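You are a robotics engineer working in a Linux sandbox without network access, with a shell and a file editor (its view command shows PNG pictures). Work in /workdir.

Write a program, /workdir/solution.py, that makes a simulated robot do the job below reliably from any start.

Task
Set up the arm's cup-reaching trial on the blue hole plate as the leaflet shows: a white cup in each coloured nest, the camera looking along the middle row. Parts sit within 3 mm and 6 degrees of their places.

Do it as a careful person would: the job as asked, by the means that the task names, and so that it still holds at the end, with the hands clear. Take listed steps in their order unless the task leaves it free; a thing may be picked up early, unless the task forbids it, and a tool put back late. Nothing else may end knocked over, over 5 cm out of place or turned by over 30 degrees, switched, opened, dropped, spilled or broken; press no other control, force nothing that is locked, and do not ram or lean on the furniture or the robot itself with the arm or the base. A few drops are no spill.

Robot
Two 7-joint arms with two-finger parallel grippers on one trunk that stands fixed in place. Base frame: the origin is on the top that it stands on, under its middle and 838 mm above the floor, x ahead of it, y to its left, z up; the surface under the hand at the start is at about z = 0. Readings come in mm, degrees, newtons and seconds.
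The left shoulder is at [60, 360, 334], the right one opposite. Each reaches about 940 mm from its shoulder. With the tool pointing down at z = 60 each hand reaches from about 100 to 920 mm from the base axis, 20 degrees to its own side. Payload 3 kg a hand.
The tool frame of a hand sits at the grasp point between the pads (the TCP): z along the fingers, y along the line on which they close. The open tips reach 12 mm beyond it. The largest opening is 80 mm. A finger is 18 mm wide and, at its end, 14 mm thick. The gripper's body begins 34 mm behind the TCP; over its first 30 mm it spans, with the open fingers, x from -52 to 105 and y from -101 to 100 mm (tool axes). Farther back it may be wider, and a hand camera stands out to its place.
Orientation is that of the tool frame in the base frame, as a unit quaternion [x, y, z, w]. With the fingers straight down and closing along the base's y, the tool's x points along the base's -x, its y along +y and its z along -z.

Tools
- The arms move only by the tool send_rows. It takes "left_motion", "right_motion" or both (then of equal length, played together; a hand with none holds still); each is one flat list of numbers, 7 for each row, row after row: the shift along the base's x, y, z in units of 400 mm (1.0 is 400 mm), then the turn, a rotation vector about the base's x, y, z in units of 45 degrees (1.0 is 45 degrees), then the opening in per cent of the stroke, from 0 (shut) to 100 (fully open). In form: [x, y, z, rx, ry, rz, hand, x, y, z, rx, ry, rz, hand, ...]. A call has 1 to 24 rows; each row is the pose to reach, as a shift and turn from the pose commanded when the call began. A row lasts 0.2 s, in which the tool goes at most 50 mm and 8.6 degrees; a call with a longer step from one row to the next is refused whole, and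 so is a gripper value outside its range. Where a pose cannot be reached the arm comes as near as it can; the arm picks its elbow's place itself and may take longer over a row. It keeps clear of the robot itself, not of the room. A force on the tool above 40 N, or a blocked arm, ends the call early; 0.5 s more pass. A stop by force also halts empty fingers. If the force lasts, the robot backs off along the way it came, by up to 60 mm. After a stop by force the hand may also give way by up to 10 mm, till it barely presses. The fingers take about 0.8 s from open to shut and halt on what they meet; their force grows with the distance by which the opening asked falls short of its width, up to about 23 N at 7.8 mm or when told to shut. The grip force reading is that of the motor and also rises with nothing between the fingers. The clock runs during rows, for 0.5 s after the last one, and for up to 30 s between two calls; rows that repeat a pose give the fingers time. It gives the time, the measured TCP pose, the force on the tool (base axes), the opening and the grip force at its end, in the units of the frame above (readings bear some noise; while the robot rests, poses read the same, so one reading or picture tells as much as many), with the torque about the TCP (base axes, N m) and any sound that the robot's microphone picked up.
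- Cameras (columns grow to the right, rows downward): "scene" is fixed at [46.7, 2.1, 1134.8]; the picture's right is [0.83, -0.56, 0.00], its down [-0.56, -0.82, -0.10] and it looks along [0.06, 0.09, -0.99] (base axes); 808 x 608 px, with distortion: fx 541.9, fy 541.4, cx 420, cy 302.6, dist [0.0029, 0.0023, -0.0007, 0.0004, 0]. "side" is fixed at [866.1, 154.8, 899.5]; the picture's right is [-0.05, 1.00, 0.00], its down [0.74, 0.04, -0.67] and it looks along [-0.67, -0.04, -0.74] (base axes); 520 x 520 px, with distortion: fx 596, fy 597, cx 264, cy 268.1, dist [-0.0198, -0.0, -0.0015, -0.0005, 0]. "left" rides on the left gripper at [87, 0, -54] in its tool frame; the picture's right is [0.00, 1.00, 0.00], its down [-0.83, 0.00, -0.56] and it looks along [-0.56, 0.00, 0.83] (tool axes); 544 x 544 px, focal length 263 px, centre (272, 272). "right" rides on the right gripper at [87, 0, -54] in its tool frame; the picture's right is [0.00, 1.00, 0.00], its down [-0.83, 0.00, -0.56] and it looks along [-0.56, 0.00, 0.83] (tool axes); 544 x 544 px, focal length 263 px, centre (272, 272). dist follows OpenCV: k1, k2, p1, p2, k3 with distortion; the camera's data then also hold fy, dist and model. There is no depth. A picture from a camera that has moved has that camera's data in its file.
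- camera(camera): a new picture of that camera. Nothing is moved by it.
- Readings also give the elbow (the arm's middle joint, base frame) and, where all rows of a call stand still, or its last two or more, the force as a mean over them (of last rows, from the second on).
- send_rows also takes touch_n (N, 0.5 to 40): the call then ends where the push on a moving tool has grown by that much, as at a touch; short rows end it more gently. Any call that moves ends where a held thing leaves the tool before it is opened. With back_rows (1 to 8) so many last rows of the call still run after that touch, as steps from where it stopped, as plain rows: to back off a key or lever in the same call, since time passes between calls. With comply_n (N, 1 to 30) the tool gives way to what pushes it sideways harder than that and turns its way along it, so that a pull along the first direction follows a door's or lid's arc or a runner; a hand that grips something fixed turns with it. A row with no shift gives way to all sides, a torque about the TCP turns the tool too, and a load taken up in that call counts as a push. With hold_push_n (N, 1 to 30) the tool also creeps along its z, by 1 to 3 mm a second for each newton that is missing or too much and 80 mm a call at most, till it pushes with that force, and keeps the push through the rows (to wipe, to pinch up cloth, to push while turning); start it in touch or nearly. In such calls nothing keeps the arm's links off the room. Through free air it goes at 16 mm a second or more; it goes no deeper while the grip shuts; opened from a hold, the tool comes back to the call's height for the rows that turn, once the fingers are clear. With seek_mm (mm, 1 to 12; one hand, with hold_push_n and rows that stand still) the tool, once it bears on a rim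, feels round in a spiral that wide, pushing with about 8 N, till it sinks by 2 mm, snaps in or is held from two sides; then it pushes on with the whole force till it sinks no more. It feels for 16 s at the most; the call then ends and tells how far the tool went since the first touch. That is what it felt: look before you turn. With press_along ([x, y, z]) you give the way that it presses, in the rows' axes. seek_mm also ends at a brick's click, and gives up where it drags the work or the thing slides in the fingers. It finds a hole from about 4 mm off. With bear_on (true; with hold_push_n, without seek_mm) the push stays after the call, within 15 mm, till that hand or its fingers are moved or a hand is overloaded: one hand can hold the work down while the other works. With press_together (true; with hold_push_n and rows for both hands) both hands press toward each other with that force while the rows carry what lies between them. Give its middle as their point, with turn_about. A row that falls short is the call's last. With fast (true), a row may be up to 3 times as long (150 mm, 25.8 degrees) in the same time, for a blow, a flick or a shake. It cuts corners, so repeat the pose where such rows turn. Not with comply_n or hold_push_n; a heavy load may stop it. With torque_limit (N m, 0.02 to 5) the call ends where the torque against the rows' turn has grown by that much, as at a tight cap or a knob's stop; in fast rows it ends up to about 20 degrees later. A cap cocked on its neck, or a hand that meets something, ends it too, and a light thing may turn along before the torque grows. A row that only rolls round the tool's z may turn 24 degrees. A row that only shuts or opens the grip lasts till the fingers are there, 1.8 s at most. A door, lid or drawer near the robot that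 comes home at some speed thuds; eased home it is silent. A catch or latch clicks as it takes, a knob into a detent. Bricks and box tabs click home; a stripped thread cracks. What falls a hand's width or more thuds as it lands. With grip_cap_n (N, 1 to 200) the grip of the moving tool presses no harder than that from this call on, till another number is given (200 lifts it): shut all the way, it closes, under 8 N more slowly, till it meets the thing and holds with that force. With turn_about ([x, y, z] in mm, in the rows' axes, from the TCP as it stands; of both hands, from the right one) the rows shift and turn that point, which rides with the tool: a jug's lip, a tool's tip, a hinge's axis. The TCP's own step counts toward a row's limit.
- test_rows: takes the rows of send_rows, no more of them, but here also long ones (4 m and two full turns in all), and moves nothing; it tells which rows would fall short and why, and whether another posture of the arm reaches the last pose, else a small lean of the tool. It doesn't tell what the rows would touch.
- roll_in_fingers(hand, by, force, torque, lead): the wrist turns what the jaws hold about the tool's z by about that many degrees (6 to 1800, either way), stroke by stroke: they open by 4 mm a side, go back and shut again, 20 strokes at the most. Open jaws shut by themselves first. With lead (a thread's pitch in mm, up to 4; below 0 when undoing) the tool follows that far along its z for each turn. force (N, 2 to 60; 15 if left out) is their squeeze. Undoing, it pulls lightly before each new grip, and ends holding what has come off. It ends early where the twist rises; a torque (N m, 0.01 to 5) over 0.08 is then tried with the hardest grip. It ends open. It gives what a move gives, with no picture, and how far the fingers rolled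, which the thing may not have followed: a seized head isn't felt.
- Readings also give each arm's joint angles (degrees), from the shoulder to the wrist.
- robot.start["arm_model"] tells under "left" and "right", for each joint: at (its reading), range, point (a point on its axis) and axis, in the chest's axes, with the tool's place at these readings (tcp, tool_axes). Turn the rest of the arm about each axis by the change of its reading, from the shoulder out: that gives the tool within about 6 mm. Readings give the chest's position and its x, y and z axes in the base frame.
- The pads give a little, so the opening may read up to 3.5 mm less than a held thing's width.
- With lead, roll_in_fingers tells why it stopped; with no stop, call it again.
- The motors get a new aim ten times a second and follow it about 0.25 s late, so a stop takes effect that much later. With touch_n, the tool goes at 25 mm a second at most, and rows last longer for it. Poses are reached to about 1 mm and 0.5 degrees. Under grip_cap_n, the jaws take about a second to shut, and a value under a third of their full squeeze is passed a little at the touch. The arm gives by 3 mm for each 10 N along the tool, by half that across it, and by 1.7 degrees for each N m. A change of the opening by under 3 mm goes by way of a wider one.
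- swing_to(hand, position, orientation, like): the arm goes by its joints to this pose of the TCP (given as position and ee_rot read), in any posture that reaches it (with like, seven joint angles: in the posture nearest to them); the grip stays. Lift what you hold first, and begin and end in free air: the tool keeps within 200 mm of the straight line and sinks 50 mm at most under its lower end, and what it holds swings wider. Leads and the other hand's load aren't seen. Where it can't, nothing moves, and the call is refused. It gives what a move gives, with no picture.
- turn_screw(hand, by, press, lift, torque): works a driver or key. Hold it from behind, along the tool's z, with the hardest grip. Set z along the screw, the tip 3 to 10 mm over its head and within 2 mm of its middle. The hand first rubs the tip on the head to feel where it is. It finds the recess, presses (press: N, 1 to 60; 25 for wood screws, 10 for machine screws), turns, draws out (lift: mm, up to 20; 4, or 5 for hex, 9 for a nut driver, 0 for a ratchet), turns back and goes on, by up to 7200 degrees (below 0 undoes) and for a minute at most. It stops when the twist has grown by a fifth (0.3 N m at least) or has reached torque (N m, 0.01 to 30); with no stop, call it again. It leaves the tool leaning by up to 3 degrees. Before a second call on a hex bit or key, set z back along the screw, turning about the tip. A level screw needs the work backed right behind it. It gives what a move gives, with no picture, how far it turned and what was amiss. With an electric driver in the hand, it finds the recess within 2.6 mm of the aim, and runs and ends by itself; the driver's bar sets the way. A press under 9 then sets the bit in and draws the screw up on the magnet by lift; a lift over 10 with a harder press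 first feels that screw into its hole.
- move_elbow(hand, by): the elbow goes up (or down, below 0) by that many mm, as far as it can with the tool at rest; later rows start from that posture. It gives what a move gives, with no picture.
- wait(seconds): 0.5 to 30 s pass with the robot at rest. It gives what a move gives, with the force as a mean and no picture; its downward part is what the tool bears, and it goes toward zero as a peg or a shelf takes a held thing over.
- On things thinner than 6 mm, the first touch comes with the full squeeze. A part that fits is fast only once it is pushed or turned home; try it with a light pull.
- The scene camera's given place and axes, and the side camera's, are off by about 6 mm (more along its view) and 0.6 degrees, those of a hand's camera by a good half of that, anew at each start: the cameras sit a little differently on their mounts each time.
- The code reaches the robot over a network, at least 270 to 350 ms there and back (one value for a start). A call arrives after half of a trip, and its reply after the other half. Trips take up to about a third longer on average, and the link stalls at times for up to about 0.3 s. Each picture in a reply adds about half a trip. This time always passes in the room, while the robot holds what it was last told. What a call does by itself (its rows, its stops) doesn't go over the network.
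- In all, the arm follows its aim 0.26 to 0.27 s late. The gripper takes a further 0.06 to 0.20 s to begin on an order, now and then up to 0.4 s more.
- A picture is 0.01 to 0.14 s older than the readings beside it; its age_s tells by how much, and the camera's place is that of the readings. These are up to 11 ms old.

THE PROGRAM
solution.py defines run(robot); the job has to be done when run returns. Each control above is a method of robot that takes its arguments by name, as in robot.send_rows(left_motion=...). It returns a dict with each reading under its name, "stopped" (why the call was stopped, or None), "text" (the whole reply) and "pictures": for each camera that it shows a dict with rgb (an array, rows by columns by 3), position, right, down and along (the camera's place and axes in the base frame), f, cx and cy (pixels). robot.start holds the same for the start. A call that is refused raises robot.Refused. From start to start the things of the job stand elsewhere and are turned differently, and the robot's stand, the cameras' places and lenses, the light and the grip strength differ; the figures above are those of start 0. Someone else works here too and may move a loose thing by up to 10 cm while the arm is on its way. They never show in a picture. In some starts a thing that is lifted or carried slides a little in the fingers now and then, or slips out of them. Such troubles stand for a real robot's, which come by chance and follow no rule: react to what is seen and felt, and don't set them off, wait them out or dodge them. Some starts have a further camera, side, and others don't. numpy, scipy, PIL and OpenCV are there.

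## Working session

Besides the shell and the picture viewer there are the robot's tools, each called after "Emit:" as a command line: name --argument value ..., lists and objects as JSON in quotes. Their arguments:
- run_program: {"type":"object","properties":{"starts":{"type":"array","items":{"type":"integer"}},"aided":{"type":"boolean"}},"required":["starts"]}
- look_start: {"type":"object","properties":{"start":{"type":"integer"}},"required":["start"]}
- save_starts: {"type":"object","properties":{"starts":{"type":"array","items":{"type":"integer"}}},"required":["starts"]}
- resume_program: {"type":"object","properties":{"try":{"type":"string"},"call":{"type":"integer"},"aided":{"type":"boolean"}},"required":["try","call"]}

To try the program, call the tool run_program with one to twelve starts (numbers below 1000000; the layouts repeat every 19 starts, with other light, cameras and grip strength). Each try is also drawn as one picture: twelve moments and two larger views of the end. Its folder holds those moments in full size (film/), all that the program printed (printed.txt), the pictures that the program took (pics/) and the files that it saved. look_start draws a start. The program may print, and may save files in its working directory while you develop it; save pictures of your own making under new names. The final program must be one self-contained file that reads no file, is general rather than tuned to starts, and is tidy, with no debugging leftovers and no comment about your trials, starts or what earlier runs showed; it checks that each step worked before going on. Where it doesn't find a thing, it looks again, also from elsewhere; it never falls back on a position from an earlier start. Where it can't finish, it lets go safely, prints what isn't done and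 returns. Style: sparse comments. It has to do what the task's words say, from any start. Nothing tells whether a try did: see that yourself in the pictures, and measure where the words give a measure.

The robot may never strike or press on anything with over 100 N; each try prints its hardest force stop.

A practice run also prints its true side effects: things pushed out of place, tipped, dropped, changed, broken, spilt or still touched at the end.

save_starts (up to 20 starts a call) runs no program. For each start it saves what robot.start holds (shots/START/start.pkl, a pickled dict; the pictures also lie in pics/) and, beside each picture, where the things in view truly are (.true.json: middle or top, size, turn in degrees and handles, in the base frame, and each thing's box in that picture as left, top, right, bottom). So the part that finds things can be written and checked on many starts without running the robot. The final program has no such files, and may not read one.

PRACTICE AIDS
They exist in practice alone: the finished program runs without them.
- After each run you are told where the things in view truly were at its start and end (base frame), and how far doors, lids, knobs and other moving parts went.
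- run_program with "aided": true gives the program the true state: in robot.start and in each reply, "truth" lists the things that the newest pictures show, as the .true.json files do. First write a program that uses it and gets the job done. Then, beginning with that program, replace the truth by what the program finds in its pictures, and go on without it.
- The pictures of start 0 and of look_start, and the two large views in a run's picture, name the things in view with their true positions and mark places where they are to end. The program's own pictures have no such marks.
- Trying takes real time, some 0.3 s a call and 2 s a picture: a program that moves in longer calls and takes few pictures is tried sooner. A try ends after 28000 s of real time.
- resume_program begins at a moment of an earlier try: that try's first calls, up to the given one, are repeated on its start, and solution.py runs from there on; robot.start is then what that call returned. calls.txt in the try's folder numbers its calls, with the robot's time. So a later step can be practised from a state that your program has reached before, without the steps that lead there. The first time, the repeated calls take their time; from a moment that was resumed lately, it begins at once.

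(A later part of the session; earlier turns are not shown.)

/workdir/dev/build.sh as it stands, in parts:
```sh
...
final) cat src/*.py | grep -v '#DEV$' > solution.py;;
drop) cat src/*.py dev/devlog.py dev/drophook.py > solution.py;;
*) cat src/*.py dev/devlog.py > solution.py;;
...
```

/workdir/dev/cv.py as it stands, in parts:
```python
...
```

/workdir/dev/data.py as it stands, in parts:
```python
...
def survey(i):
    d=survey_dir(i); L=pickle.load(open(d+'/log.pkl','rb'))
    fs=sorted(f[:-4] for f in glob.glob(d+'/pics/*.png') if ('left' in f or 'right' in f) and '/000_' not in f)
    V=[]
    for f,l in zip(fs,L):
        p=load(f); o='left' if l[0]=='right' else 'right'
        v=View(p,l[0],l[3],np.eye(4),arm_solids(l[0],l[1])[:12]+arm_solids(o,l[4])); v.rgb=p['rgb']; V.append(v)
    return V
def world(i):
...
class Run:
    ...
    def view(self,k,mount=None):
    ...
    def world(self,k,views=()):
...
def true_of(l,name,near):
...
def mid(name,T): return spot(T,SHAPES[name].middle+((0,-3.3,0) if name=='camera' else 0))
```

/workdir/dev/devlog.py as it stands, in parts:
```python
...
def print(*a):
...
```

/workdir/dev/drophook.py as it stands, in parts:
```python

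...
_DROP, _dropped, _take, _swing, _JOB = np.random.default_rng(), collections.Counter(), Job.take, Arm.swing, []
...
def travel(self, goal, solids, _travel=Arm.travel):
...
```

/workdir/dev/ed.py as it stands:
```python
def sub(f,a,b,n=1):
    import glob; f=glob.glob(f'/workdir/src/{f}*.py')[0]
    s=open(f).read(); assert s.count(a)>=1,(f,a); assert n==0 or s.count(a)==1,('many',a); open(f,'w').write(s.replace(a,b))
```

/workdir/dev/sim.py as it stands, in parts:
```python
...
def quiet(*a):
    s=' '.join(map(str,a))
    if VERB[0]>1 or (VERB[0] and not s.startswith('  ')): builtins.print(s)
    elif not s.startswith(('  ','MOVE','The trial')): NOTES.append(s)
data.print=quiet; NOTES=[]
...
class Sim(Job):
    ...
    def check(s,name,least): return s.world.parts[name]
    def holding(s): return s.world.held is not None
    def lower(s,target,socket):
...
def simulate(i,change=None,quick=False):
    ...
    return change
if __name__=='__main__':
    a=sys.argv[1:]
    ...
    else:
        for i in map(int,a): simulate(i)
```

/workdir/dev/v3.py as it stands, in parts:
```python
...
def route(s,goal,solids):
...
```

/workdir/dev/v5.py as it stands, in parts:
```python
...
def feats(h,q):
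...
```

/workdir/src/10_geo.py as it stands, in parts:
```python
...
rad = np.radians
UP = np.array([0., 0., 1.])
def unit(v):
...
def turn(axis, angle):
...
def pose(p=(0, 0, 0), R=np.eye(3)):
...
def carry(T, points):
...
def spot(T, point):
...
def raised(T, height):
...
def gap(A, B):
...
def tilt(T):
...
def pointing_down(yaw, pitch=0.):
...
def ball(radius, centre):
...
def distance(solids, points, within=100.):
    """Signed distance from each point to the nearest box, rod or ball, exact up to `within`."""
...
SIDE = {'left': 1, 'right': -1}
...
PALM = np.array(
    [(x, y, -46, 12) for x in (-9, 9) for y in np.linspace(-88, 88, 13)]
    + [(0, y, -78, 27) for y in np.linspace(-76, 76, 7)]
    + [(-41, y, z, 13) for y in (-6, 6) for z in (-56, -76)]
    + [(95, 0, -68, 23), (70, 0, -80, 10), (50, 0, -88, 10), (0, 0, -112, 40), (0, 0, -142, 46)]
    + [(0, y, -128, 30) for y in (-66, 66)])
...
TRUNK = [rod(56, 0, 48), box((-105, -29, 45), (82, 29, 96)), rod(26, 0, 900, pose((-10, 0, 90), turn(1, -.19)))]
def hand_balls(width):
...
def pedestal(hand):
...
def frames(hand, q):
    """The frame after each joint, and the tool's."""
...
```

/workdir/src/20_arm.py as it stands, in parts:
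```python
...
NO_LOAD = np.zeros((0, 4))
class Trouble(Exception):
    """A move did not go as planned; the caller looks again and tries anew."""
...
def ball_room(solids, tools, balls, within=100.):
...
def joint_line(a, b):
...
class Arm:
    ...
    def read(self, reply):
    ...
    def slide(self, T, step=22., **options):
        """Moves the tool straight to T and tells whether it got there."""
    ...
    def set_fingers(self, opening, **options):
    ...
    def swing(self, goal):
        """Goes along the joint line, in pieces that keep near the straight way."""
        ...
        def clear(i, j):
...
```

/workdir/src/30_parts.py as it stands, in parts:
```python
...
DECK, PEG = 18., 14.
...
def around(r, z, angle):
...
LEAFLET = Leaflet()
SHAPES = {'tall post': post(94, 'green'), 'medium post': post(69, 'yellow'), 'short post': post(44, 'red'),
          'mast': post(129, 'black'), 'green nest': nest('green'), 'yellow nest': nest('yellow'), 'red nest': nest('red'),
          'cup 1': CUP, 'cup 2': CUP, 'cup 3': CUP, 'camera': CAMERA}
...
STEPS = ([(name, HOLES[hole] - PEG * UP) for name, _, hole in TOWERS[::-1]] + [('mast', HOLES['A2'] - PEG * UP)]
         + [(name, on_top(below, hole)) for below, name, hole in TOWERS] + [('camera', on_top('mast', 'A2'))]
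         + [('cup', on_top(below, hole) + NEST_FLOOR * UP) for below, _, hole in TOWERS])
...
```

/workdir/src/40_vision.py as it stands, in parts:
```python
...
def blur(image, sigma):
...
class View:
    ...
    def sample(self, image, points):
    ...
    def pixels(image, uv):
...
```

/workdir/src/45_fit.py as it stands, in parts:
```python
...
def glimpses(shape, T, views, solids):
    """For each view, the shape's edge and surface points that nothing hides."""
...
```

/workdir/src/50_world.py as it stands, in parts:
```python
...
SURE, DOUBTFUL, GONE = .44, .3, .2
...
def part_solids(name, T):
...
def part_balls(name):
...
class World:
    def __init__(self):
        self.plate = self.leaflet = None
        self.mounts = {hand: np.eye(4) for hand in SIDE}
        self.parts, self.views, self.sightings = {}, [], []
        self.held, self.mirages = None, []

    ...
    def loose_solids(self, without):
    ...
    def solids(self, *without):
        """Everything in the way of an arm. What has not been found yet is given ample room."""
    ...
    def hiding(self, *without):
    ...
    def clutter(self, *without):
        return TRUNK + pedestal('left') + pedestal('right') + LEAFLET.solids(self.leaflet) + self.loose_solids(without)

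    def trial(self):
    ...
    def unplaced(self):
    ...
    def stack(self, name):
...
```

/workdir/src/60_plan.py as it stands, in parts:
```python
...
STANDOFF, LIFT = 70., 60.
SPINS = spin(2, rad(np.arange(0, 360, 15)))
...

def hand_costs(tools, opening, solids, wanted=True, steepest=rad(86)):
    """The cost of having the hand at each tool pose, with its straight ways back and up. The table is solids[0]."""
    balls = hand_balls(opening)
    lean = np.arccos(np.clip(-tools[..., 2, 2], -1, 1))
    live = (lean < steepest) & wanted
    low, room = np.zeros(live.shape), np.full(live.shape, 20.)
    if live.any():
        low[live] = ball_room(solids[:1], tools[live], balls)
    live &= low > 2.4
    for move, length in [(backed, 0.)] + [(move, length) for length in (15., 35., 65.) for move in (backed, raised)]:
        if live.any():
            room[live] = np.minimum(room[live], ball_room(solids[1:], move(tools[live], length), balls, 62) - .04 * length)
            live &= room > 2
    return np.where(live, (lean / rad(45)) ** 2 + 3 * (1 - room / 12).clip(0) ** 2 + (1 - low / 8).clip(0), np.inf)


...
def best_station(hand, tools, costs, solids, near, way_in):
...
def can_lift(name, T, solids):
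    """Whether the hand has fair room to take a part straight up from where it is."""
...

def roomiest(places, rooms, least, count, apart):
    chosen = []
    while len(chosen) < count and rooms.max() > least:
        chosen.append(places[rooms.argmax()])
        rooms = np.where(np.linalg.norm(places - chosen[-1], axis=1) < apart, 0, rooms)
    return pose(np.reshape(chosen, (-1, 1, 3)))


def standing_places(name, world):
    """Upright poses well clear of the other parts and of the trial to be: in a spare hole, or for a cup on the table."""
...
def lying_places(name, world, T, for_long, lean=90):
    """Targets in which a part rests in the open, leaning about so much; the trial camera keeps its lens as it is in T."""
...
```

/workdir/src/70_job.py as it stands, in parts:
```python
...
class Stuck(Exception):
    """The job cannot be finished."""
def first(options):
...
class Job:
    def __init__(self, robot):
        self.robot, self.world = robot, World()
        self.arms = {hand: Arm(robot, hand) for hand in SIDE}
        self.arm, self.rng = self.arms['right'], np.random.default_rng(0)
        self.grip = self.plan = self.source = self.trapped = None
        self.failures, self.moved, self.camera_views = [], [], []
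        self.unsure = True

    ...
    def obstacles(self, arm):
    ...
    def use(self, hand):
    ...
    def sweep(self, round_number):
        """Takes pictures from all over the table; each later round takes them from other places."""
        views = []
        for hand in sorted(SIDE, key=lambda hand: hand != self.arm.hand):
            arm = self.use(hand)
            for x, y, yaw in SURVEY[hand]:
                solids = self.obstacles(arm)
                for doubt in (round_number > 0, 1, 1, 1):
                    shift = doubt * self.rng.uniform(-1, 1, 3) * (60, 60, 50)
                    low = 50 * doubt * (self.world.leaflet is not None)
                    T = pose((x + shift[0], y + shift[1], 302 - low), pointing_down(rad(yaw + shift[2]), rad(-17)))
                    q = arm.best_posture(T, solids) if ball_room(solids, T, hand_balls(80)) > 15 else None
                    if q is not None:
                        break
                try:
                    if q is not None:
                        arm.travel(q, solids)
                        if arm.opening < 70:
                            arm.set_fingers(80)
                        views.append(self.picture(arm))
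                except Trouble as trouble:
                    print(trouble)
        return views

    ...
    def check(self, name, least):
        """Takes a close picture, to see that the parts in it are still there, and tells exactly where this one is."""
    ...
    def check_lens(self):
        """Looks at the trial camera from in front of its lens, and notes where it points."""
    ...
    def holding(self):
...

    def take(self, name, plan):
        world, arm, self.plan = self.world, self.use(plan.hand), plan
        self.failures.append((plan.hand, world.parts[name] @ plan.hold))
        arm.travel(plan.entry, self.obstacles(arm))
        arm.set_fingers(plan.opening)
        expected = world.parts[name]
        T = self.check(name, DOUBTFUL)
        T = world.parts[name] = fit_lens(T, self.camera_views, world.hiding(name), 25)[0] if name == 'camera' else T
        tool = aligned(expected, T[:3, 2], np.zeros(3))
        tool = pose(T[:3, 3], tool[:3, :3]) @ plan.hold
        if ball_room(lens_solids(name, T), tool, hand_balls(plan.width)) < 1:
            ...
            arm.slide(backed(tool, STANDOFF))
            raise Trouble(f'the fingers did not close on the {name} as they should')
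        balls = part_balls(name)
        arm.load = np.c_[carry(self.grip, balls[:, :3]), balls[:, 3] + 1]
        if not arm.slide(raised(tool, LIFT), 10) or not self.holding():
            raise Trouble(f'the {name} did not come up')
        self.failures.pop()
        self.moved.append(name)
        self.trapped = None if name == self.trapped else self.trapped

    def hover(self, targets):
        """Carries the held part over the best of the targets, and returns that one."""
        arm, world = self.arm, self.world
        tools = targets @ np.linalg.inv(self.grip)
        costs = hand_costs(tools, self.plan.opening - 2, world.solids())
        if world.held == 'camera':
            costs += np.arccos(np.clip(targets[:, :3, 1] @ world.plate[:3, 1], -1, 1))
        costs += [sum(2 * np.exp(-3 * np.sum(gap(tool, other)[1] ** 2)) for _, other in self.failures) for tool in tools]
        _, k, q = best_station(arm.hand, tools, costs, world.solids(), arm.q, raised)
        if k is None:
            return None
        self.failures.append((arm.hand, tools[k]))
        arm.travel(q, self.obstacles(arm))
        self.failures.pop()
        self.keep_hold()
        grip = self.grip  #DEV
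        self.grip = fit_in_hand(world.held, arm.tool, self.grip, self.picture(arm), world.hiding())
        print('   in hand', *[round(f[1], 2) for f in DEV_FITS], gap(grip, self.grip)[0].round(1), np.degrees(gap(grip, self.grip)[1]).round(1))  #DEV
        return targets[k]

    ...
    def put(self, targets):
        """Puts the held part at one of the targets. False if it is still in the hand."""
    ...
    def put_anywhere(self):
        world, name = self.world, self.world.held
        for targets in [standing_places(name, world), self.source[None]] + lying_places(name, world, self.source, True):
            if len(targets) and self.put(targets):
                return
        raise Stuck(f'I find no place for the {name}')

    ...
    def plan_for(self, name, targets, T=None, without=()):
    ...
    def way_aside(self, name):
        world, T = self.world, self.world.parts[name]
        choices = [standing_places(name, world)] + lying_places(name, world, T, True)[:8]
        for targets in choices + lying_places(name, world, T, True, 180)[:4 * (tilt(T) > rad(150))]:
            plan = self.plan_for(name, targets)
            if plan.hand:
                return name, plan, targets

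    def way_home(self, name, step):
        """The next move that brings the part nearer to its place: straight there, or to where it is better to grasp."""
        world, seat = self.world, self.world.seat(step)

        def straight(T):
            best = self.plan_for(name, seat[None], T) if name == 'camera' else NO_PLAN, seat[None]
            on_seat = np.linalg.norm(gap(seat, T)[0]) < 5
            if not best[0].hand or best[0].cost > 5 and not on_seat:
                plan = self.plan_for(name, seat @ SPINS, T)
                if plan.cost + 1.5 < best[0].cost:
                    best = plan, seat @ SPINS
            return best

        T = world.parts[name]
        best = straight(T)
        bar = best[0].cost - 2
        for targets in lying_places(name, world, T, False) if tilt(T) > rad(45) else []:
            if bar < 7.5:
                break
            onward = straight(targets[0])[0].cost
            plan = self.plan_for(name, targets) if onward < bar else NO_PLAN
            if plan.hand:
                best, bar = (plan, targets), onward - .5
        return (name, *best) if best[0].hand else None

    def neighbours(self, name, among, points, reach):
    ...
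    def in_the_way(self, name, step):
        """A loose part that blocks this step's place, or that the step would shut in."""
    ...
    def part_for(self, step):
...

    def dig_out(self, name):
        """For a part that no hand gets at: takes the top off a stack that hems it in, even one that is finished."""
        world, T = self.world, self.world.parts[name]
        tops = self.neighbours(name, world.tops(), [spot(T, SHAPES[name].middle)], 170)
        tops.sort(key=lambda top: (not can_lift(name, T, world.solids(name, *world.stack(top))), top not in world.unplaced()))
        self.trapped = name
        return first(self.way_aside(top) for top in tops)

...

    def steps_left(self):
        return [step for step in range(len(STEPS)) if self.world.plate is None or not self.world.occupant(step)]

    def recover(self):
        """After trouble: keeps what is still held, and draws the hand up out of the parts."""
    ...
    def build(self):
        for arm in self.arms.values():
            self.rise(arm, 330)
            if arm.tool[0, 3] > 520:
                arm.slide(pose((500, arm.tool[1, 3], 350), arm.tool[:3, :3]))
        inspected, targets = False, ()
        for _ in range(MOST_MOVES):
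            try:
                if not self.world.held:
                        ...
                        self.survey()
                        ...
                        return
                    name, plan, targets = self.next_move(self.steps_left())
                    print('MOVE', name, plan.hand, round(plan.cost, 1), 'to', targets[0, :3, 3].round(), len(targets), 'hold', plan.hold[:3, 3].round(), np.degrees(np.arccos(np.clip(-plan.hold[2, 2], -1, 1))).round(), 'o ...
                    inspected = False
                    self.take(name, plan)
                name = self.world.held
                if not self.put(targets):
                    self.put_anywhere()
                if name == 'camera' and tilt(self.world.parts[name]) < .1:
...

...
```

```bash
cd /workdir/dev; export OMP_NUM_THREADS=1 OPENBLAS_NUM_THREADS=1; cat > v6.py <<'E'
exec(open('v5.py').read().split('for q in')[0])
seen=set()
for f in sorted(glob.glob('/workdir/runs/01[5-7]*/log.txt')):
  for l in open(f):
    if l.startswith('REFUSED') and l not in seen:
        seen.add(l); a,b=[rad(np.array(x.split(),float)) for x in re.findall(r'\[(.*?)\]',l)]
        line=joint_line(a,b); tools=frames('left',line)[7]; way=tools[:,:3,3]
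        F=[feats('left',q) for q in line]
        print(f[14:25],np.degrees(a).round().astype(int),np.degrees(b).round().astype(int),way[0].round(),way[-1].round(),'astray',np.linalg.norm(way-np.linspace(way[0],way[-1],len(way)),axis=1).max().round(),'sink',(min(way[0,2],way[-1,2])-way[:,2].min()).round(),{k:round(float(min(x[k] for x in F))) for k in ('upper','trunk','htrunk','other')},'lean',np.degrees(np.arccos(-tools[[0,len(tools)//2,-1],2,2])).round())
E
python3 v6.py; grep -n -i "swing" ../runs/017_start13/calls.txt | sed -n '1,2p' | cut -c1-400
```

```text
015_start0/ [ -17  -77   61  170   47   71 -130] [-31 -75  66 154  48  97 -51] [308. 242. 249.] [279. 178. 250.] astray 2.0 sink 1.0 {'upper': 63, 'trunk': 9, 'htrunk': 244, 'other': 254} lean [16. 13. 18.]
017_start13 [  68   17  -75  162 -146  -28  -40] [ 57  10 -33 147 -73   4 -22] [231. 346.  98.] [468. 119. 130.] astray 39.0 sink 16.0 {'upper': 61, 'trunk': 240, 'htrunk': 266, 'other': 338} lean [10. 13. 25.]
017_start13 [  77   15  -84  162 -151  -30  -34] [102  15 -77 141 -84   3  32] [229. 349. 113.] [512.  97. 197.] astray 50.0 sink 6.0 {'upper': 45, 'trunk': 200, 'htrunk': 270, 'other': 338} lean [10. 20. 39.]
017_start13 [  74   14  -44  118  -80  -18 -112] [  52   15    5  117   -2   58 -182] [532. -97. 348.] [ 364. -102.  204.] astray 95.0 sink 0.0 {'upper': 377, 'trunk': 209, 'htrunk': 270, 'other': 171} lean [54. 37. 10.]
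017_start13 [  74   14  -44  118  -80  -18 -112] [ 45   8  11 132   8  32 -41] [532. -97. 348.] [ 363. -102.  203.] astray 69.0 sink 0.0 {'upper': 377, 'trunk': 222, 'htrunk': 239, 'other': 191} lean [54. 39. 10.]
017_start13 [  74   14  -44  118  -80  -18 -112] [ 76   8 -19 133  -4  31  31] [532. -97. 348.] [364. -96. 201.] astray 61.0 sink 0.0 {'upper': 367, 'trunk': 200, 'htrunk': 224, 'other': 182} lean [54. 41. 10.]
017_start13 [  74   14  -44  118  -80  -18 -112] [  47   12    8  123   10   49 -118] [532. -97. 348.] [ 360. -102.  203.] astray 93.0 sink 0.0 {'upper': 377, 'trunk': 220, 'htrunk': 286, 'other': 192} lean [54. 36. 10.]
017_start13 [  74   14  -44  118  -80  -18 -112] [  31   17   27  117  -12   58 -189] [532. -97. 348.] [ 370. -100.  200.] astray 87.0 sink 0.0 {'upper': 377, 'trunk': 222, 'htrunk': 258, 'other': 180} lean [54. 36. 10.]
017_start13 [  74   14  -44  118  -80  -18 -112] [ 46   9   9 129  12  38 -75] [532. -97. 348.] [ 365. -101.  205.] astray 79.0 sink 0.0 {'upper': 377, 'trunk': 222, 'htrunk': 248, 'other': 196} lean [54. 38. 10.]
017_start13 [  74   14  -44  118  -80  -18 -112] [  47   14    8  119    6   55 -144] [532. -97. 348.] [ 365. -101.  204.] astray 98.0 sink 0.0 {'upper': 377, 'trunk': 218, 'htrunk': 299, 'other': 191} lean [54. 36. 10.]
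017_start15 [  96    6  -58  136 -116  -25   33] [ 64  41   7  98 -21  40  85] [331. -33. 233.] [ 303. -275.   82.] astray 117.0 sink 0.0 {'upper': 225, 'trunk': 139, 'htrunk': 209, 'other': 42} lean [33. 42.  9.]
017_start15 [ 102    2  -62  131 -134  -26   53] [ 64  41   7  98 -21  40  85] [335. -27. 263.] [ 303. -275.   82.] astray 137.0 sink 0.0 {'upper': 214, 'trunk': 137, 'htrunk': 230, 'other': 42} lean [33. 48.  9.]
017_start15 [ 102    2  -62  131 -134  -26   53] [ 122   18  -50  154 -144  -26  -14] [335. -27. 263.] [ 84. 135.  81.] astray 49.0 sink 0.0 {'upper': 115, 'trunk': 105, 'htrunk': 28, 'other': 202} lean [33. 14.  7.]
4:4 6.2 s swing_to
5:5 11.1 s swing_to
```

```bash
cd /workdir/dev; export OMP_NUM_THREADS=1 OPENBLAS_NUM_THREADS=1; python3 - <<'E'
from ed import sub
sub('10',"LOW = rad([-164, -99, -164, 38, -164, -33, -209])","LOW = rad([-164, -99, -164, 38, -164, -14, -209])")
sub('20',"""def nearest(centres""",'''class Refusal(Trouble):
    """The robot turned a move down, and nothing moved."""


def nearest(centres''')
sub('20',"raise Trouble(f'the {self.hand} arm refused","raise Refusal(f'the {self.hand} arm refused")
sub('20',"""        self.load = NO_LOAD
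""","""        self.load, self.refused = NO_LOAD, []
""")
sub('20',"""        def clear(i, j):
            line""","""        def clear(i, j):
            if any(np.abs(nodes[[i, j]] - ends).max() < .25 for ends in self.refused):
                return False
            line""")
sub('20',"""        for _ in range(3):
            chain = self.route(goal, solids)
            if chain:
                for q in chain:
                    self.swing(q)
                return
        raise""","""        for _ in range(5):
            for q in self.route(goal, solids):
                try:
                    self.swing(q)
                except Refusal:
                    self.refused.append((self.q, q))
                    break
                if np.array_equal(q, goal):
                    return
        raise""")
sub('20',"return reached[1][1:] if 1 in reached else None","return reached.get(1, [])[1:]")
sub('20','to the goal posture, or None."""','to the goal posture; empty if there is none."""')
E
cat > v7.py <<'E'
from data import *
R=Run('017_start18'); k=len(R.L)-1; W=R.world(k)
for n,T in W.parts.items(): print(n,spot(T,SHAPES[n].middle).round(),T[:3,2].round(2))
print(W.plate[:3,3], W.leaflet[:3,3])
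E
python3 v7.py; ./s2.sh 017_start18 | cut -c1-900; ./s2.sh 017_start17 | cut -c1-900
```

```text
mast [ 415. -165.   68.] [-0.  0.  1.]
yellow nest [206. 186.  13.] [-0.54  0.09  0.84]
cup 1 [462. 446.  25.] [0. 0. 1.]
cup 2 [126. 203.  25.] [-0.  0.  1.]
cup 3 [175. 423.  25.] [-0. -0.  1.]
camera [302. 360.  39.] [ 0. -0.  1.]
tall post [365. -49.  51.] [0. 0. 1.]
medium post [120. -66.  14.] [-0.45 -0.89  0.01]
red nest [414. 286.  18.] [0. 0. 1.]
green nest [400. 232.  15.] [0.55 0.19 0.82]
short post [309. 116.  26.] [0. 0. 1.]
[309.51  60.54   0.  ] [517.12  -2.52  -0.  ]
== 017_start18
 | tallpost l1.2>365,-49,4 p10 | mediumpos l3.3>364,61,4 p30
  ! DROP medium post from [154.   4.  63.] #12 {medium post 0.39 [119 -65 13] 89 #21} | rednest r2.0>275,-164,4 p20 | greennest r1.6>275,-164,4 p10
  ! DROP green nest from [385. 226.  58.] #25 {green nest 0.59 [400 231 14] 35 #34} | shortpost l1.5>275,-164,4 p10 | shortpost l0.7>275,-164,4 p0 | shortpost l0.7>275,-164,4 p0 | shortpost l0.7>275,-164,4 p0
  ! DROP short post from [ 205. -164.   64.] #44 {short post 0.36 [ 198 -172 32] 34 #62} | shortpost l2.5>275,-164,4 p40 | shortpost l1.2>275,-164,4 p0
  ! Giving up: I find no way to grasp the medium post. #68
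  ! Not done: medium post, short post, mast, red nest, yellow nest, green nest, camera, cup, c #68
== 017_start17
 | tallpost l0.9>365,-100,4 p0 | mediumpos l0.8>365,10,4 p10
  ! DROP medium post from [404. -75.  66.] #12 {medium post 0.46 [410 -9 13 ] 90 #21} | greennest r4.5>205,-215,4 p30
  ! DROP green nest from [402.  85.  74.] #22 {green nest 0 [528 197 15 ] 35 #31} | camera l2.7>272,-365,24 p80
  ! the camera did not come up #32 {camera 0 [407 173 22] 92 #41} | camera r8.3>205,-215,4 p60
  ! DROP camera from [383. 214.  54.] #42 {camera 0.58 [334 189 22] 92 #51} | tallpost l0.9>205,-215,4 p0
  ! Giving up: I find no way to grasp the medium post. #54
  ! Not done: tall post, medium post, short post, mast, red nest, yellow nest, green nest, cam #54
```

```bash
cd /workdir/dev; ./s2.sh 017_start13 | cut -c1-1300; grep -n -B8 -A3 "did not come up" ../runs/017_start17/log.txt | cut -c1-220
```

```text
== 017_start13
 | tallpost l2.9>278,-50,31 p90
  ! DROP tall post from [266. -35.  88.] #9 {tall post 0.54 [305 -65 31] 90 #18} | tallpost r5.8>365,-100,4 p50 | mediumpos r1.1>365,10,4 p10 | shortpost l3.1>255,-45,4 p20
  ! the short post did not come up #25 | mast l1.4>310,120,4 p0
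  ! not where expected: medium post #30 {medium post 0.33 [365 9 38] 0 #39} | rednest r4.0>255,-45,34 p40 | yellownes r1.5>365,10,59 p10
  ! DROP yellow nest from [161.  50.  72.] #43 {yellow nest 0.62 [163 64 14] 34 #52} | yellownes r2.7>365,10,59 p10 | greennest r2.0>365,-100,84 p20 | camera r2.4>310,120,119 p0
  ! DROP camera from [346. 129. 146.] #59 {camera 0 [446 11 22] 94 #68} | yellownes l1.7>205,-215,4 p10 | camera l6.0>332,-365,24 p80 | yellownes l1.5>365,10,59 p0 | yellownes l1.4>205,-215,4 p10 | mediumpos l0.6>275,235,4 p0 | camera l4.8>332,-365,29 p70 | mediumpos l0.7>365,10,4 p0 | yellownes l1.5>365,10,59 p0 | yellownes l1.4>205,-215,4 p10 SEEK
  ! the hand met something as it left the yellow nest #94 | greennest r1.5>275,235,4 p10 | camera r3.8>332,-365,24 p80 | yellownes r2.0>365,10,59 p20 | greennest r1.6>365,-100,84 p0 | camera r5.7>310,120,119 p60 lens-3.5 | camera l2.3>310,120,119 p0 lens0.49 | cup3 r2.9>255,-45,54 p20
  ! DROP cup 3 from [240.  82. 241.] #124 {cup 3 0.61 [338 -68 43 ] 0 #133} | cup3 l3.7>255,-45,54 p10 | cup1 l1.0>365,10,79 p10 | cup2 l9.7>365,-100,104 p10
  ! REFUSED [  68.   17.  -75.  162. -146.  -28.  -40.] [ 57.  10. -33. 147. -73.   4. -22.] #140
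  ! the left arm refused a move: it found no way there; nothing moved #140
  ! REFUSED [  77.   15.  -84.  162. -151.  -30.  -34.] [102.  15. -77. 141. -84.   3.  32.] #140
  ! REFUSED [  74.   14.  -44.  118.  -80.  -18. -112.] [  52.   15.    5.  117.   -2.   58. - #140
  ! REFUSED [  74.   14.  -44.  118.  -80.  -18. -112.] [ 45.   8.  11. 132.   8.  32. -41.] #140
  ! REFUSED [  74.   14.  -44.  118.  -80.  -18. -112.] [ 76.   8. -19. 133.  -4.  31.  31.] #140
  ! the left arm refused a move: it found no way there; nothing moved #140
  ! REFUSED [  74.   14.  -44.  118.  -80.  -18. -112.] [  47.   12.    8.  123.   10.   49. - #140
  ! REFUSED [  74.   14.  -44.  118.  -80.  -18. -112.] [  31.   17.   27.  117.  -12.   58. - #140
  ! REFUSED [  74.   14.  -44.  118.  -80.  -18. -112.] [ 46.   9.   9. 129.  12.  38. -75.] #140
  ! REFUSED [  74.   14.  -44.  118.  -80.  -18. -112.] [  47.   14.    8.  119.    6.   55. - #140
  ! the left arm refused a move: it found no way there; nothing moved #140
  ! The trial is set up. #151
152-  268s left swing  at [420.3 161.6  95. ] off [ 0.5  0.3 -0.2] 0.2 w 79.9 F [0.1, 0.0, 0.3] 
153-  269s left rows  at [420.2 161.6  95.1] off [ 0.4  0.3 -0.1] 0.3 w 59.8 F [-0.9, -0.2, 0.0] 
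154-   picture 32 [310.02   9.88   0.  ] [ 3.  -0.5 -5.8]
155-   track camera 0.61 [-0.8  0.   0. ] <--
156-   track green nest 0.56 [-0.9 -0.2  0. ] 
157-  274s left rows touch at [420.2 175.4  26.4] off [ 0.2  0.4 -0.2] 0.2 w 59.8 F [0.6, -0.3, 0.1] 
158-  276s left rows grip_ at [420.1 175.5  26.4] off [ 0.1  0.5 -0.2] 0.2 w 44.5 F [0.0, 0.3, 0.3] 
159-  278s left rows  at [420.1 174.8  86.4] off [ 0.1 -0.2 -0.2] 0.2 w 0.0 F [0.1, 0.4, 0.8] stopped in row 6 (left hand): the held thing left the tool; 
160:the camera did not come up
161-  280s left rows grip_ at [420.1 174.8  86.3] off [ 0.   0.  -0.1] 0.0 w 59.7 F [-0.1, 0.4, 0.6] 
162-  282s left rows  at [420.  175.  206.7] off [-0.1  0.2  0.4] 0.0 w 59.7 F [0.2, 0.5, -0.5] 
163-  285s left swing  at [354.5  90.1 302. ] off [-0.5  0.1 -0. ] 0.3 w 59.7 F [0.0, -0.7, -0.1] 
```

```bash
cd /workdir/dev; awk '/MOVE camera left 6.0/{f=1} f{print; n++} n>34{exit}' ../runs/017_start13/log.txt | cut -c1-200; grep -n -B4 -A4 "did not come up" ../runs/017_start13/log.txt | cut -c1-200; grep -B9 "met something as it left" ../runs/017_start13/log.txt | cut -c1-220
```

```text
MOVE camera left 6.0 to [ 332. -365.   24.] 1 hold [ 7.  1. 27.] 80.0 open 59.6
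  680s left swing  at [469.6 -52.2 313.5] off [-0.2  0.3  0.2] 0.0 w 65.5 F [-0.2, 0.2, 0.8] 
  682s left swing  at [427.6   3.5  95.6] off [ 0.1 -0.2 -0.1] 0.3 w 65.5 F [-0.6, 0.0, 0.6] 
  684s left rows  at [427.7   3.4  95.8] off [ 0.2 -0.3  0.1] 0.1 w 59.7 F [0.0, 0.7, 0.1] 
   picture 72 [310.15   9.74   0.  ] [ 2.5 -0.3 -0.8]
   track camera 0.52 [ 0.2 -0.2  0. ] <--
   track medium post 0.55 [0.  0.1 0. ] 
  688s left rows touch at [453.2   1.4  30.5] off [ 0.9 -0.1  0.3] 0.2 w 59.7 F [-0.2, -0.1, -0.3] 
  690s left rows grip_ at [453.1   1.6  30.3] off [0.8 0.1 0.1] 0.2 w 44.1 F [0.2, 0.1, 0.5] 
  693s left rows  at [453.1   2.6  89.9] off [ 0.8  1.1 -0.3] 0.3 w 44.1 F [-0.4, -0.4, -1.3] 
  694s left swing  at [452.7   1.3  90.6] off [0.1 0.1 0.5] 0.1 w 44.1 F [-0.2, -0.3, -1.1] 
   picture 73 [310.15   9.74   0.  ] [ 2.5 -0.3 -0.8]
   in hand 0.37 0.42 [ 0.4 -0.   1.3] [-0.   0.7 -0. ]
  698s left rows touch at [452.1   1.3  35.9] off [-0.3  0.2  0.8] 0.2 w 44.1 F [1.1, -0.2, 0.2] 
  700s left rows touch at [452.1   1.4  35.6] off [-0.6  0.5  1.2] 0.2 w 44.1 F [0.0, 1.6, -0.7] 
  702s left rows hold_ press at [452.8   1.   30.3] off [ 0.1  0.1 -4.1] 0.2 w 44.1 F [-0.1, 0.8, 2.5] 
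   lowered [ 0.4 -0.1 -0.8]
  704s left rows grip_ at [452.7   0.9  28.9] off [-0.1 -0.1 -1.4] 0.3 w 59.3 F [0.6, 0.3, -0.4] 
  706s left rows  at [426.7   4.4  91.4] off [-1.   0.7 -2.8] 0.0 w 59.3 F [-0.2, 0.7, 0.0] 
   picture 74 [310.15   9.74   0.  ] [ 2.5 -0.3 -0.8]
   track camera 0.54 [0.3 0.2 0. ] <--
   track medium post 0.54 [-0.  0.  0.] 
MOVE yellow nest left 1.5 to [365.  10.  59.] 24 hold [ 0.  0. 22.] 0.0 open 66
  710s left swing  at [427.    4.6 117. ] off [0.1 0.1 0.4] 0.2 w 59.3 F [-0.1, -0.1, 0.6] 
  711s left swing  at [423.3 -98.2 227.6] off [-0.2 -0.4  0.5] 0.1 w 59.3 F [0.7, 0.1, -0.4] 
  714s left swing  at [ 275.2 -214.9   95.5] off [ 0.1  0.4 -0. ] 0.4 w 59.3 F [1.2, 0.2, 0.5] 
  715s left rows  at [ 275.2 -214.9   95.6] off [0.1 0.4 0.1] 0.2 w 66.2 F [0.2, -0.5, -0.1] 
   picture 75 [310.15   9.74   0.  ] [ 2.5 -0.3 -0.8]
   track yellow nest 0.6 [ 1.1 -0.6  0. ] <--
  720s left rows touch at [ 276.4 -215.3   26.2] off [0.1 0.6 0.7] 0.2 w 66.2 F [-1.0, 0.6, -0.5] 
  722s left rows grip_ at [ 276.7 -215.4   26.4] off [0.4 0.5 0.9] 0.2 w 51.1 F [0.1, -0.2, 0.3] 
  724s left rows  at [ 276.5 -216.4   85.3] off [ 0.2 -0.5 -0.2] 0.1 w 51.1 F [0.1, 0.1, -0.8] 
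  726s left swing  at [ 338.2 -107.   221.9] off [-0.   0.3 -0.1] 0.3 w 51.1 F [0.5, 1.1, -0.1] 
  728s left swing  at [366.3   9.7 141.4] off [0.9 0.2 0. ] 0.1 w 51.1 F [0.4, -0.7, -0.9] 
   picture 76 [310.13   9.75   0.  ] [ 2.6 -0.3 -0.6]
137-   track short post 0.51 [0.2 1.5 0. ] <--
138-  239s left rows touch at [ 163.9 -262.9   35.2] off [-0.4  1.2  0.7] 0.3 w 39.7 F [0.4, -0.3, -0.1] 
139-  240s left rows grip_ at [ 163.9 -262.8   35.4] off [-0.4  1.3  0.9] 0.3 w 24.9 F [-0.4, -1.2, -0.1] 
140-  242s left rows  at [ 163.3 -263.3   59. ] off [ -1.    0.8 -35.5] 0.3 w 24.9 F [1.0, -0.2, -1.0] 
141:the short post did not come up
142-  243s left rows  at [ 163.2 -263.8   71.7] off [  -0.1   -0.5 -197.3] 0.1 w 24.9 F [0.0, 0.8, -0.8] 
143-  245s left swing  at [ 163.4 -263.6   97. ] off [ 0.4  0.  -0.1] 0.1 w 25.0 F [0.8, -0.2, -0.3] 
144-  247s left swing  at [255.1 -44.  100. ] off [0.4 0.6 0.6] 0.2 w 25.0 F [0.4, -0.2, -0.7] 
145-   picture 26 [310.1    9.71   0.  ] [ 2.6 -0.4 -1. ]
   picture 94 [310.09   9.8    0.  ] [ 2.6 -0.6 -0.4]
   in hand 0.52 0.38 [-1.1  0.   0.2] [-0.   0.8 -0. ]
  986s left rows touch at [ 276.2 -215.1   44.9] off [-1.1  0.1  0.3] 0.4 w 51.1 F [-0.1, -0.2, -0.5] 
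  987s left rows touch at [ 277.9 -215.3   44.5] off [-0.4  0.   0.2] 0.5 w 51.1 F [0.3, -1.1, -0.4] 
  990s left rows hold_ press at [ 277.3 -215.3   34.7] off [-1.   0.  -9.6] 0.3 w 51.1 F [-3.7, 2.7, -0.2] 
  1008s left rows hold_ seek_ press at [ 276.7 -214.1   26.6] off [-0.6  1.2 -8.1] 2.0 w 51.1 F [-2.6, -6.2, 6.2] 
   lowered [-0.6  1.1  0. ]
  1010s left rows grip_ at [ 276.7 -214.3   26.7] off [ 0.  -0.2  0.1] 0.1 w 66.4 F [-0.1, -1.2, 0.2] 
  1012s left rows  at [ 267.3 -210.2   90.1] off [ 2.3  4.3 -5.6] 0.6 w 66.4 F [-0.7, 0.3, 0.5] 
the hand met something as it left the yellow nest
```

```bash
cd /workdir/dev; export OMP_NUM_THREADS=1 OPENBLAS_NUM_THREADS=1; python3 - <<'E'
from ed import sub
sub('60',"""def hand_costs(tools, opening, solids, wanted=True, steepest=rad(86)):""","""def hand_costs(tools, opening, solids, wanted=True, steepest=rad(86), margin=2.):""")
sub('60',"live &= low > 2.4","live &= low > margin + .4")
sub('60',"live &= room > 2\n","live &= room > margin\n")
sub('70',"costs = hand_costs(tools, self.plan.opening - 2, world.solids())","costs = hand_costs(tools, self.plan.opening - 2, world.solids(), steepest=rad(90), margin=.6)")
sub('70',"[standing_places(name, world), self.source[None]] + lying_places(name, world, self.source, True):","[standing_places(name, world)] + lying_places(name, world, self.source, True) + [self.source[None]]:")
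sub('60','''def roomiest(''','''def pushing_poses(points, way):
    """Tool poses that have the closed fingertips behind a part, and how far each is from touching it."""
    middle, floor = (points.min(0) + points.max(0)) / 2, points[:, 2].min()
    leans = [np.eye(3)] + [turn(2, a) @ turn(1, b) @ turn(2, -a) for a in rad(np.arange(0, 360, 45)) for b in rad([15, 30, 45])]
    turns = (np.array(leans)[:, None] @ pointing_down(np.arctan2(way[1], way[0]) + rad([0, 90, 180, 270]))).reshape(-1, 3, 3)
    tips = carry(pose(R=turns), hand_balls(0)[:, :3])[..., 2].min(1) - 3
    heights = [z for z in (floor + 4, floor + 9, DECK + 2.4, floor + 28) if floor < z < points[:, 2].max() - 4]
    back, height, k = np.array(list(itertools.product((0, 5, 12, 22), heights, range(len(turns))))).reshape(-1, 3).T
    rear = middle * (1, 1, 0) - way * (((middle - points) @ way).max() + 13)
    return pose(rear - np.outer(back, way) + np.outer(height - tips[k.astype(int)], UP), turns[k.astype(int)]), back


def plan_push(name, T, solids, postures_now):
    """A push with the fingertips that brings a part further into the open: hand, entry posture, first pose, shift."""
    balls, body = part_balls(name), part_solids(name, T)
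    points, middle = carry(T, balls[:, :3]), spot(T, SHAPES[name].middle)
    shifts = around(np.c_[[30., 60.]], 0, rad(np.arange(0, 360, 15))).reshape(-1, 3)
    ways = pose(np.multiply.outer([.2, .4, .6, .8, 1], shifts) + 2 * UP) @ T
    below = middle * (1, 1, 0) + (points[:, 2].min() - 4) * UP
    free = (ball_room(solids, ways, balls).min(0) > 0) & (distance(solids, below + shifts) < 0)
    probes = around(np.c_[[25., 50, 100]], 0, np.arange(12) * np.pi / 6).reshape(-1, 3) + middle + 8 * UP
    gains = distance(solids[1:], probes + shifts[:, None], 30).clip(0).mean(1) - distance(solids[1:], probes, 30).clip(0).mean()
    shifts = shifts[free][np.argsort(-gains[free])[:16]]
    for shift in sorted(shifts, key=lambda shift: not can_lift(name, pose(shift) @ T, solids)):
        starts, backs = pushing_poses(points, unit(shift))
        strokes = shift + np.outer(backs + 3, unit(shift))
        costs = hand_costs(starts, 0, solids + body) + .05 * backs + .04 * starts[:, 2, 3]
        costs[ball_room(body, pose(strokes - shift) @ starts, PALM) < 8] = np.inf
        for share in (.3, .6, 1):
            costs += hand_costs(pose(share * strokes) @ starts, 0, solids, np.isfinite(costs)) / 3
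        options = {hand: best_station(hand, starts, costs, solids, postures_now[hand], backed) for hand in SIDE}
        hand = min(SIDE, key=lambda hand: options[hand][0])
        _, k, entry = options[hand]
        if k is not None:
            return hand, entry, starts[k], strokes[k]


def roomiest(''')
sub('50',"""        self.held, self.mirages = None, []""","""        self.held, self.trapped, self.mirages = None, None, []""")
sub('50',"""        return TRUNK + pedestal('left') + pedestal('right') + LEAFLET.solids(self.leaflet) + self.loose_solids(without)
""","""        berth = [ball(100, T[:3, 3]) for name, T in self.parts.items() if name == self.trapped and name not in without]
        return TRUNK + pedestal('left') + pedestal('right') + LEAFLET.solids(self.leaflet) + self.loose_solids(without) + berth
""")
sub('70',"""        self.grip = self.plan = self.source = self.trapped = None
        self.failures, self.moved, self.camera_views = [], [], []""","""        self.grip = self.plan = self.source = self.targets = None
        self.failures, self.moved, self.cleared, self.camera_views = [], [], [], []""")
sub('70',"""    def take(self, name, plan):
        world, arm, self.plan = self.world, self.use(plan.hand), plan
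""","""    def take(self, name, plan, targets):
        print('MOVE', name, plan.hand, round(plan.cost, 1), 'to', targets[0, :3, 3].round(), len(targets), 'hold', plan.hold[:3, 3].round(), np.degrees(np.arccos(np.clip(-plan.hold[2, 2], -1, 1))).round(), 'open', plan.opening)  #DEV
        world, arm, self.plan, self.targets = self.world, self.use(plan.hand), plan, targets
""")
sub('70',"""        self.trapped = None if name == self.trapped else self.trapped
""","""        if name == world.trapped:
            world.trapped, self.cleared = None, []

    def push(self, name, hand, entry, start, stroke):
        print('PUSH', name, hand, start[:3, 3].round(), stroke.round(), np.degrees(np.pi - tilt(start)).round())  #DEV
        world, arm = self.world, self.use(hand)
        self.cleared.append(name)
        arm.set_fingers(0)
        arm.travel(entry, self.obstacles(arm))
        T = self.check(name, DOUBTFUL)
        start = pose(spot(T - world.parts[name], SHAPES[name].middle)) @ start
        self.unsure = True
        if arm.slide(start, touch_n=3):
            arm.slide(pose(stroke) @ start, touch_n=6)
            world.parts[name] = pose(gap(start, arm.tool)[0] * (.9, .9, 0)) @ T
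        arm.slide(raised(pose(-4 * unit(stroke)) @ arm.tool, LIFT), 12)
""")
s=open('/workdir/src/70_job.py').read()
a=s.index('    def dig_out('); b=s.index('    def steps_left(')
s=s[:a]+'''    def way_by_push(self, name):
        world, now = self.world, {hand: arm.q for hand, arm in self.arms.items()}
        push = self.cleared.count(name) < 4 and plan_push(name, world.parts[name], world.solids(name), now)
        return push and functools.partial(self.push, name, *push)

    def dig_out(self, name):
        """For a part that no hand gets at: moves a loose neighbour, pushes the part, or else takes a tower down."""
        world, T, world.trapped = self.world, self.world.parts[name], name
        tops = self.neighbours(name, world.tops(), [spot(T, SHAPES[name].middle)], 170)
        loose = [top for top in tops if top in world.unplaced()]
        in_vain = {top: not can_lift(name, T, world.solids(name, *world.stack(top))) for top in tops}
        tops = sorted((top for top in tops if top not in self.cleared), key=lambda top: (in_vain[top], top not in loose))
        easy = [top for top in tops if top in loose and not in_vain[top]]
        for other in easy + [name] + [top for top in tops if top not in easy]:
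            move = other != name and self.way_aside(other)
            if move:
                self.cleared.append(other)
            move = move or other in loose + [name] and self.way_by_push(other)
            if move:
                return move

    def make_room(self, name, step):
        """Moves the loose part that is most in the way, or this one itself, into the open; they take turns."""
        world, seat = self.world, self.world.seat(step)
        if self.way_aside(name):
            near = self.neighbours(name, world.unplaced(), [world.parts[name][:3, 3], seat[:3, 3]], 170)
            near.sort(key=lambda other: self.plan_for(name, seat @ SPINS, without=[other]).cost)
            return first(self.way_aside(other) for other in sorted(near[:1] + [name] + near[1:], key=self.moved.count))

    def next_move(self, steps):
        step, name = steps[0], self.part_for(steps[0])
        other = self.world.trapped
        if other == name or other not in self.world.unplaced():
            other = self.in_the_way(name, step)
            for twin in steps[1:]:
                if other == STEPS[twin][0] and name.endswith('nest') and other.endswith('nest'):
                    step, name = twin, other
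                    other = self.in_the_way(name, step)
        move = (other and (self.way_aside(other) or self.dig_out(other))
                or self.way_home(name, step) or self.make_room(name, step) or self.dig_out(name))
        if not move:
            raise Stuck(f'I find no way to grasp the {name}')
        return move

    def deliver(self):
        name = self.world.held
        if not self.put(self.targets):
            self.put_anywhere()
        if name == 'camera' and tilt(self.world.parts[name]) < .1:
            self.check_lens()

'''+s[b:]
open('/workdir/src/70_job.py','w').write(s)
sub('70',"                return name, plan, targets\n","                return functools.partial(self.take, name, plan, targets)\n")
sub('70',"return (name, *best) if best[0].hand else None","return best[0].hand and functools.partial(self.take, name, *best)")
s=open('/workdir/src/70_job.py').read()
a=s.index("                    name, plan, targets = self.next_move"); b=s.index("            except Trouble as trouble:\n                print(trouble)\n                self.recover()")
s=s[:a]+'''                    inspected = False
                    self.next_move(self.steps_left())()
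                if self.world.held:
                    self.deliver()
'''+s[b:]
s=s.replace("inspected, targets = False, ()","inspected = False")
open('/workdir/src/70_job.py','w').write(s)
s=open('drophook.py').read().replace("def take(self, name, plan):\n    _take(self, name, plan)","def take(self, name, plan, targets):\n    _take(self, name, plan, targets)"); open('drophook.py','w').write(s)
s=open('sim.py').read().replace("    def holding(s)","    def push(s,name,hand,entry,start,stroke):\n        Job.push(s,name,hand,entry,start,stroke); s.moves.append(f'PUSH-{name[0]+name.split()[-1][0]}:{hand[0]}{stroke[:2].round()}z{start[2,3]:.0f}l{180-np.degrees(tilt(start)):.0f}')\n    def holding(s)").replace("('  ','MOVE','The trial')","('  ','MOVE','PUSH','The trial')")
s=s.replace("if __name__","""def from_run(name,k=-1):
    def change(j):
        l=Run(name).L[k]; j.truth=[l['plate'],l['leaflet'],dict(l['parts'])]
    return change
if __name__""").replace("    else:\n        for i in map","    elif a[0]=='run': simulate(int(a[1].split('start')[1])%19,from_run(a[1],int(a[2])),True)\n    else:\n        for i in map")
open('sim.py','w').write(s)
E
(timeout 500 python3 sim.py run 017_start17 -1 & timeout 500 python3 sim.py run 017_start18 -1; wait) 2>&1 | cut -c1-700
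```

```text
18 ok 272s cpu 180 PUSH-mp:l[-18. -66.]z37l30 mp:l2.3*90 mp:r5.2 sp:r1.7 yn:r2.0*0 mm:r1.0 rn:r2.7 yn:r2.2 gn:r4.3 cc:r1.8 c2:r1.0 c1:l1.8 c3:l4.8 []
17 ok 312s cpu 467 tp:r1.8 PUSH-mp:r[45. 45.]z35l15 mp:r7.4 sp:l2.4 mm:l1.3 rn:l1.5 yn:l1.6 gn:l2.6 PUSH-cc:r[75.  0.]z42l15 PUSH-cc:r[ 72. -19.]z41l0 cc:l6.0 cc:l1.8 c3:r2.2 c2:r1.5 c1:r1.7 []
```

```bash
cd /workdir/dev; export OMP_NUM_THREADS=1 OPENBLAS_NUM_THREADS=1; cat > v8.py <<'E'
from data import *
def logs(rgb):
    rgb = blur(rgb.astype(np.float32), .7) + 6
    upper = rgb[:340:4, ::4].reshape(-1, 3)
    grey = np.median(upper[upper.max(1) < 1.4 * upper.min(1)], 0)
    return np.log(rgb / grey)
out=collections.defaultdict(list); rng=np.random.default_rng(0)
for d in sorted(glob.glob('/workdir/runs/01[5-7]_*')):
    if not os.path.exists(d+'/log.pkl'): continue
    R=Run(os.path.basename(d)); first_k=[k for k,l in enumerate(R.L) if len(l['parts'])==11][0]
    for k in list(range(first_k))+list(range(first_k,len(R.L),4))[:8]:
        W=R.world(max(k,first_k)); v=R.view(k,W.mounts[R.L[k]['hand']]); G=logs(v.rgb)
        for n,T in W.parts.items():
            t=true_of(R.L[k],n,mid(n,T))
            if t is None or np.linalg.norm(np.array(t['centre'])-mid(n,T))>3: continue
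            for _,w,e,_,p,b in glimpses(SHAPES[n],T,[v],W.hiding(n)):
                for kind,pts in (('',p),(' bare',b)):
                    if len(pts) and w>.5:
                        P=carry(T,pts); P=P[v.sample(v.open,P)>.99][:12]
                        if len(P): out[n.replace('cup 2','cup 1').replace('cup 3','cup 1')+kind].append(np.c_[v.sample(G,P)*4096,np.full(len(P),int(d.split('start')[1]))])
        uv=rng.uniform(3,540,(150,2)); uv=uv[v.pixels(v.open,uv)>.99]; out['back'].append(np.c_[v.pixels(G,uv)*4096,np.zeros(len(uv))])
out={k:np.vstack(x) for k,x in out.items()}; pickle.dump(out,open('colours.pkl','wb'))
for k,x in sorted(out.items()):
    r,g,b=x[:,:3].T; P=[3,10,25,50,75,90,97]
    print(f'{k:17}',len(x),'r-g',np.percentile(r-g,P),'g-b',np.percentile(g-b,P),'light',np.percentile(x[:,:3].max(1),P))
E
python3 v8.py; python3 -c "import matplotlib; print(matplotlib.__version__)"
```

```text
back              41091 r-g [-0.33 -0.28 -0.01  0.    0.01  0.03  0.06] g-b [-0.26 -0.22 -0.02 -0.    0.01  0.07  0.11] light [-0.74 -0.33 -0.12  0.05  0.28  0.46  0.62]
camera            1784 r-g [-0.02  0.    0.01  0.02  0.03  0.04  0.05] g-b [-0.08 -0.05 -0.03 -0.01  0.    0.01  0.03] light [-0.58 -0.21 -0.03  0.17  0.36  0.51  0.63]
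cup 1             3567 r-g [-0.01 -0.    0.    0.01  0.02  0.03  0.04] g-b [-0.02  0.    0.02  0.04  0.06  0.08  0.09] light [-0.87 -0.69 -0.47 -0.21  0.17  0.37  0.5 ]
green nest        1774 r-g [-0.86 -0.8  -0.74 -0.66 -0.53 -0.38 -0.22] g-b [0.19 0.29 0.4  0.48 0.54 0.57 0.62] light [-0.9  -0.69 -0.52 -0.29 -0.08  0.03  0.15]
mast              1939 r-g [-0.39 -0.32 -0.01  0.01  0.03  0.04  0.06] g-b [-0.37 -0.3  -0.07 -0.01  0.04  0.06  0.08] light [-1.77 -1.65 -1.43 -1.22 -0.96 -0.61 -0.22]
medium post       589 r-g [0.03 0.09 0.12 0.14 0.17 0.19 0.2 ] g-b [0.11 0.31 0.44 0.63 0.87 1.14 1.35] light [-0.64 -0.46 -0.28 -0.07  0.2   0.43  0.55]
medium post bare  1617 r-g [-0.3  -0.25 -0.04  0.    0.03  0.08  0.12] g-b [-0.27 -0.23 -0.05  0.    0.04  0.23  0.41] light [-0.54 -0.46 -0.35 -0.21  0.01  0.2   0.33]
red nest          2150 r-g [0.44 0.64 0.84 1.01 1.12 1.2  1.27] g-b [-0.04  0.01  0.04  0.07  0.09  0.11  0.14] light [-0.59 -0.4  -0.2   0.02  0.2   0.33  0.41]
short post        657 r-g [0.11 0.33 0.51 0.71 0.89 1.07 1.17] g-b [-0.24 -0.17 -0.07  0.01  0.05  0.09  0.14] light [-0.87 -0.67 -0.47 -0.26 -0.03  0.15  0.31]
short post bare   1761 r-g [-0.27 -0.14 -0.01  0.01  0.07  0.24  0.41] g-b [-0.25 -0.2  -0.04 -0.    0.02  0.03  0.14] light [-0.54 -0.42 -0.3  -0.13  0.07  0.22  0.41]
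tall post         759 r-g [-0.86 -0.78 -0.7  -0.54 -0.38 -0.25 -0.13] g-b [-0.02  0.09  0.2   0.31  0.42  0.5   0.55] light [-0.98 -0.78 -0.61 -0.4  -0.18 -0.    0.09]
tall post bare    2128 r-g [-0.44 -0.32 -0.25 -0.07 -0.01  0.01  0.03] g-b [-0.26 -0.24 -0.14 -0.02  0.02  0.09  0.17] light [-0.54 -0.43 -0.35 -0.19 -0.    0.22  0.37]
yellow nest       1966 r-g [0.13 0.15 0.16 0.18 0.21 0.23 0.26] g-b [0.49 0.65 0.86 1.15 1.35 1.53 1.72] light [-0.47 -0.27 -0.04  0.19  0.35  0.47  0.6 ]Traceback (most recent call last):
  File "<string>", line 1, in <module>
    import matplotlib; print(matplotlib.__version__)
    ^^^^^^^^^^^^^^^^^
ModuleNotFoundError: No module named 'matplotlib'
```

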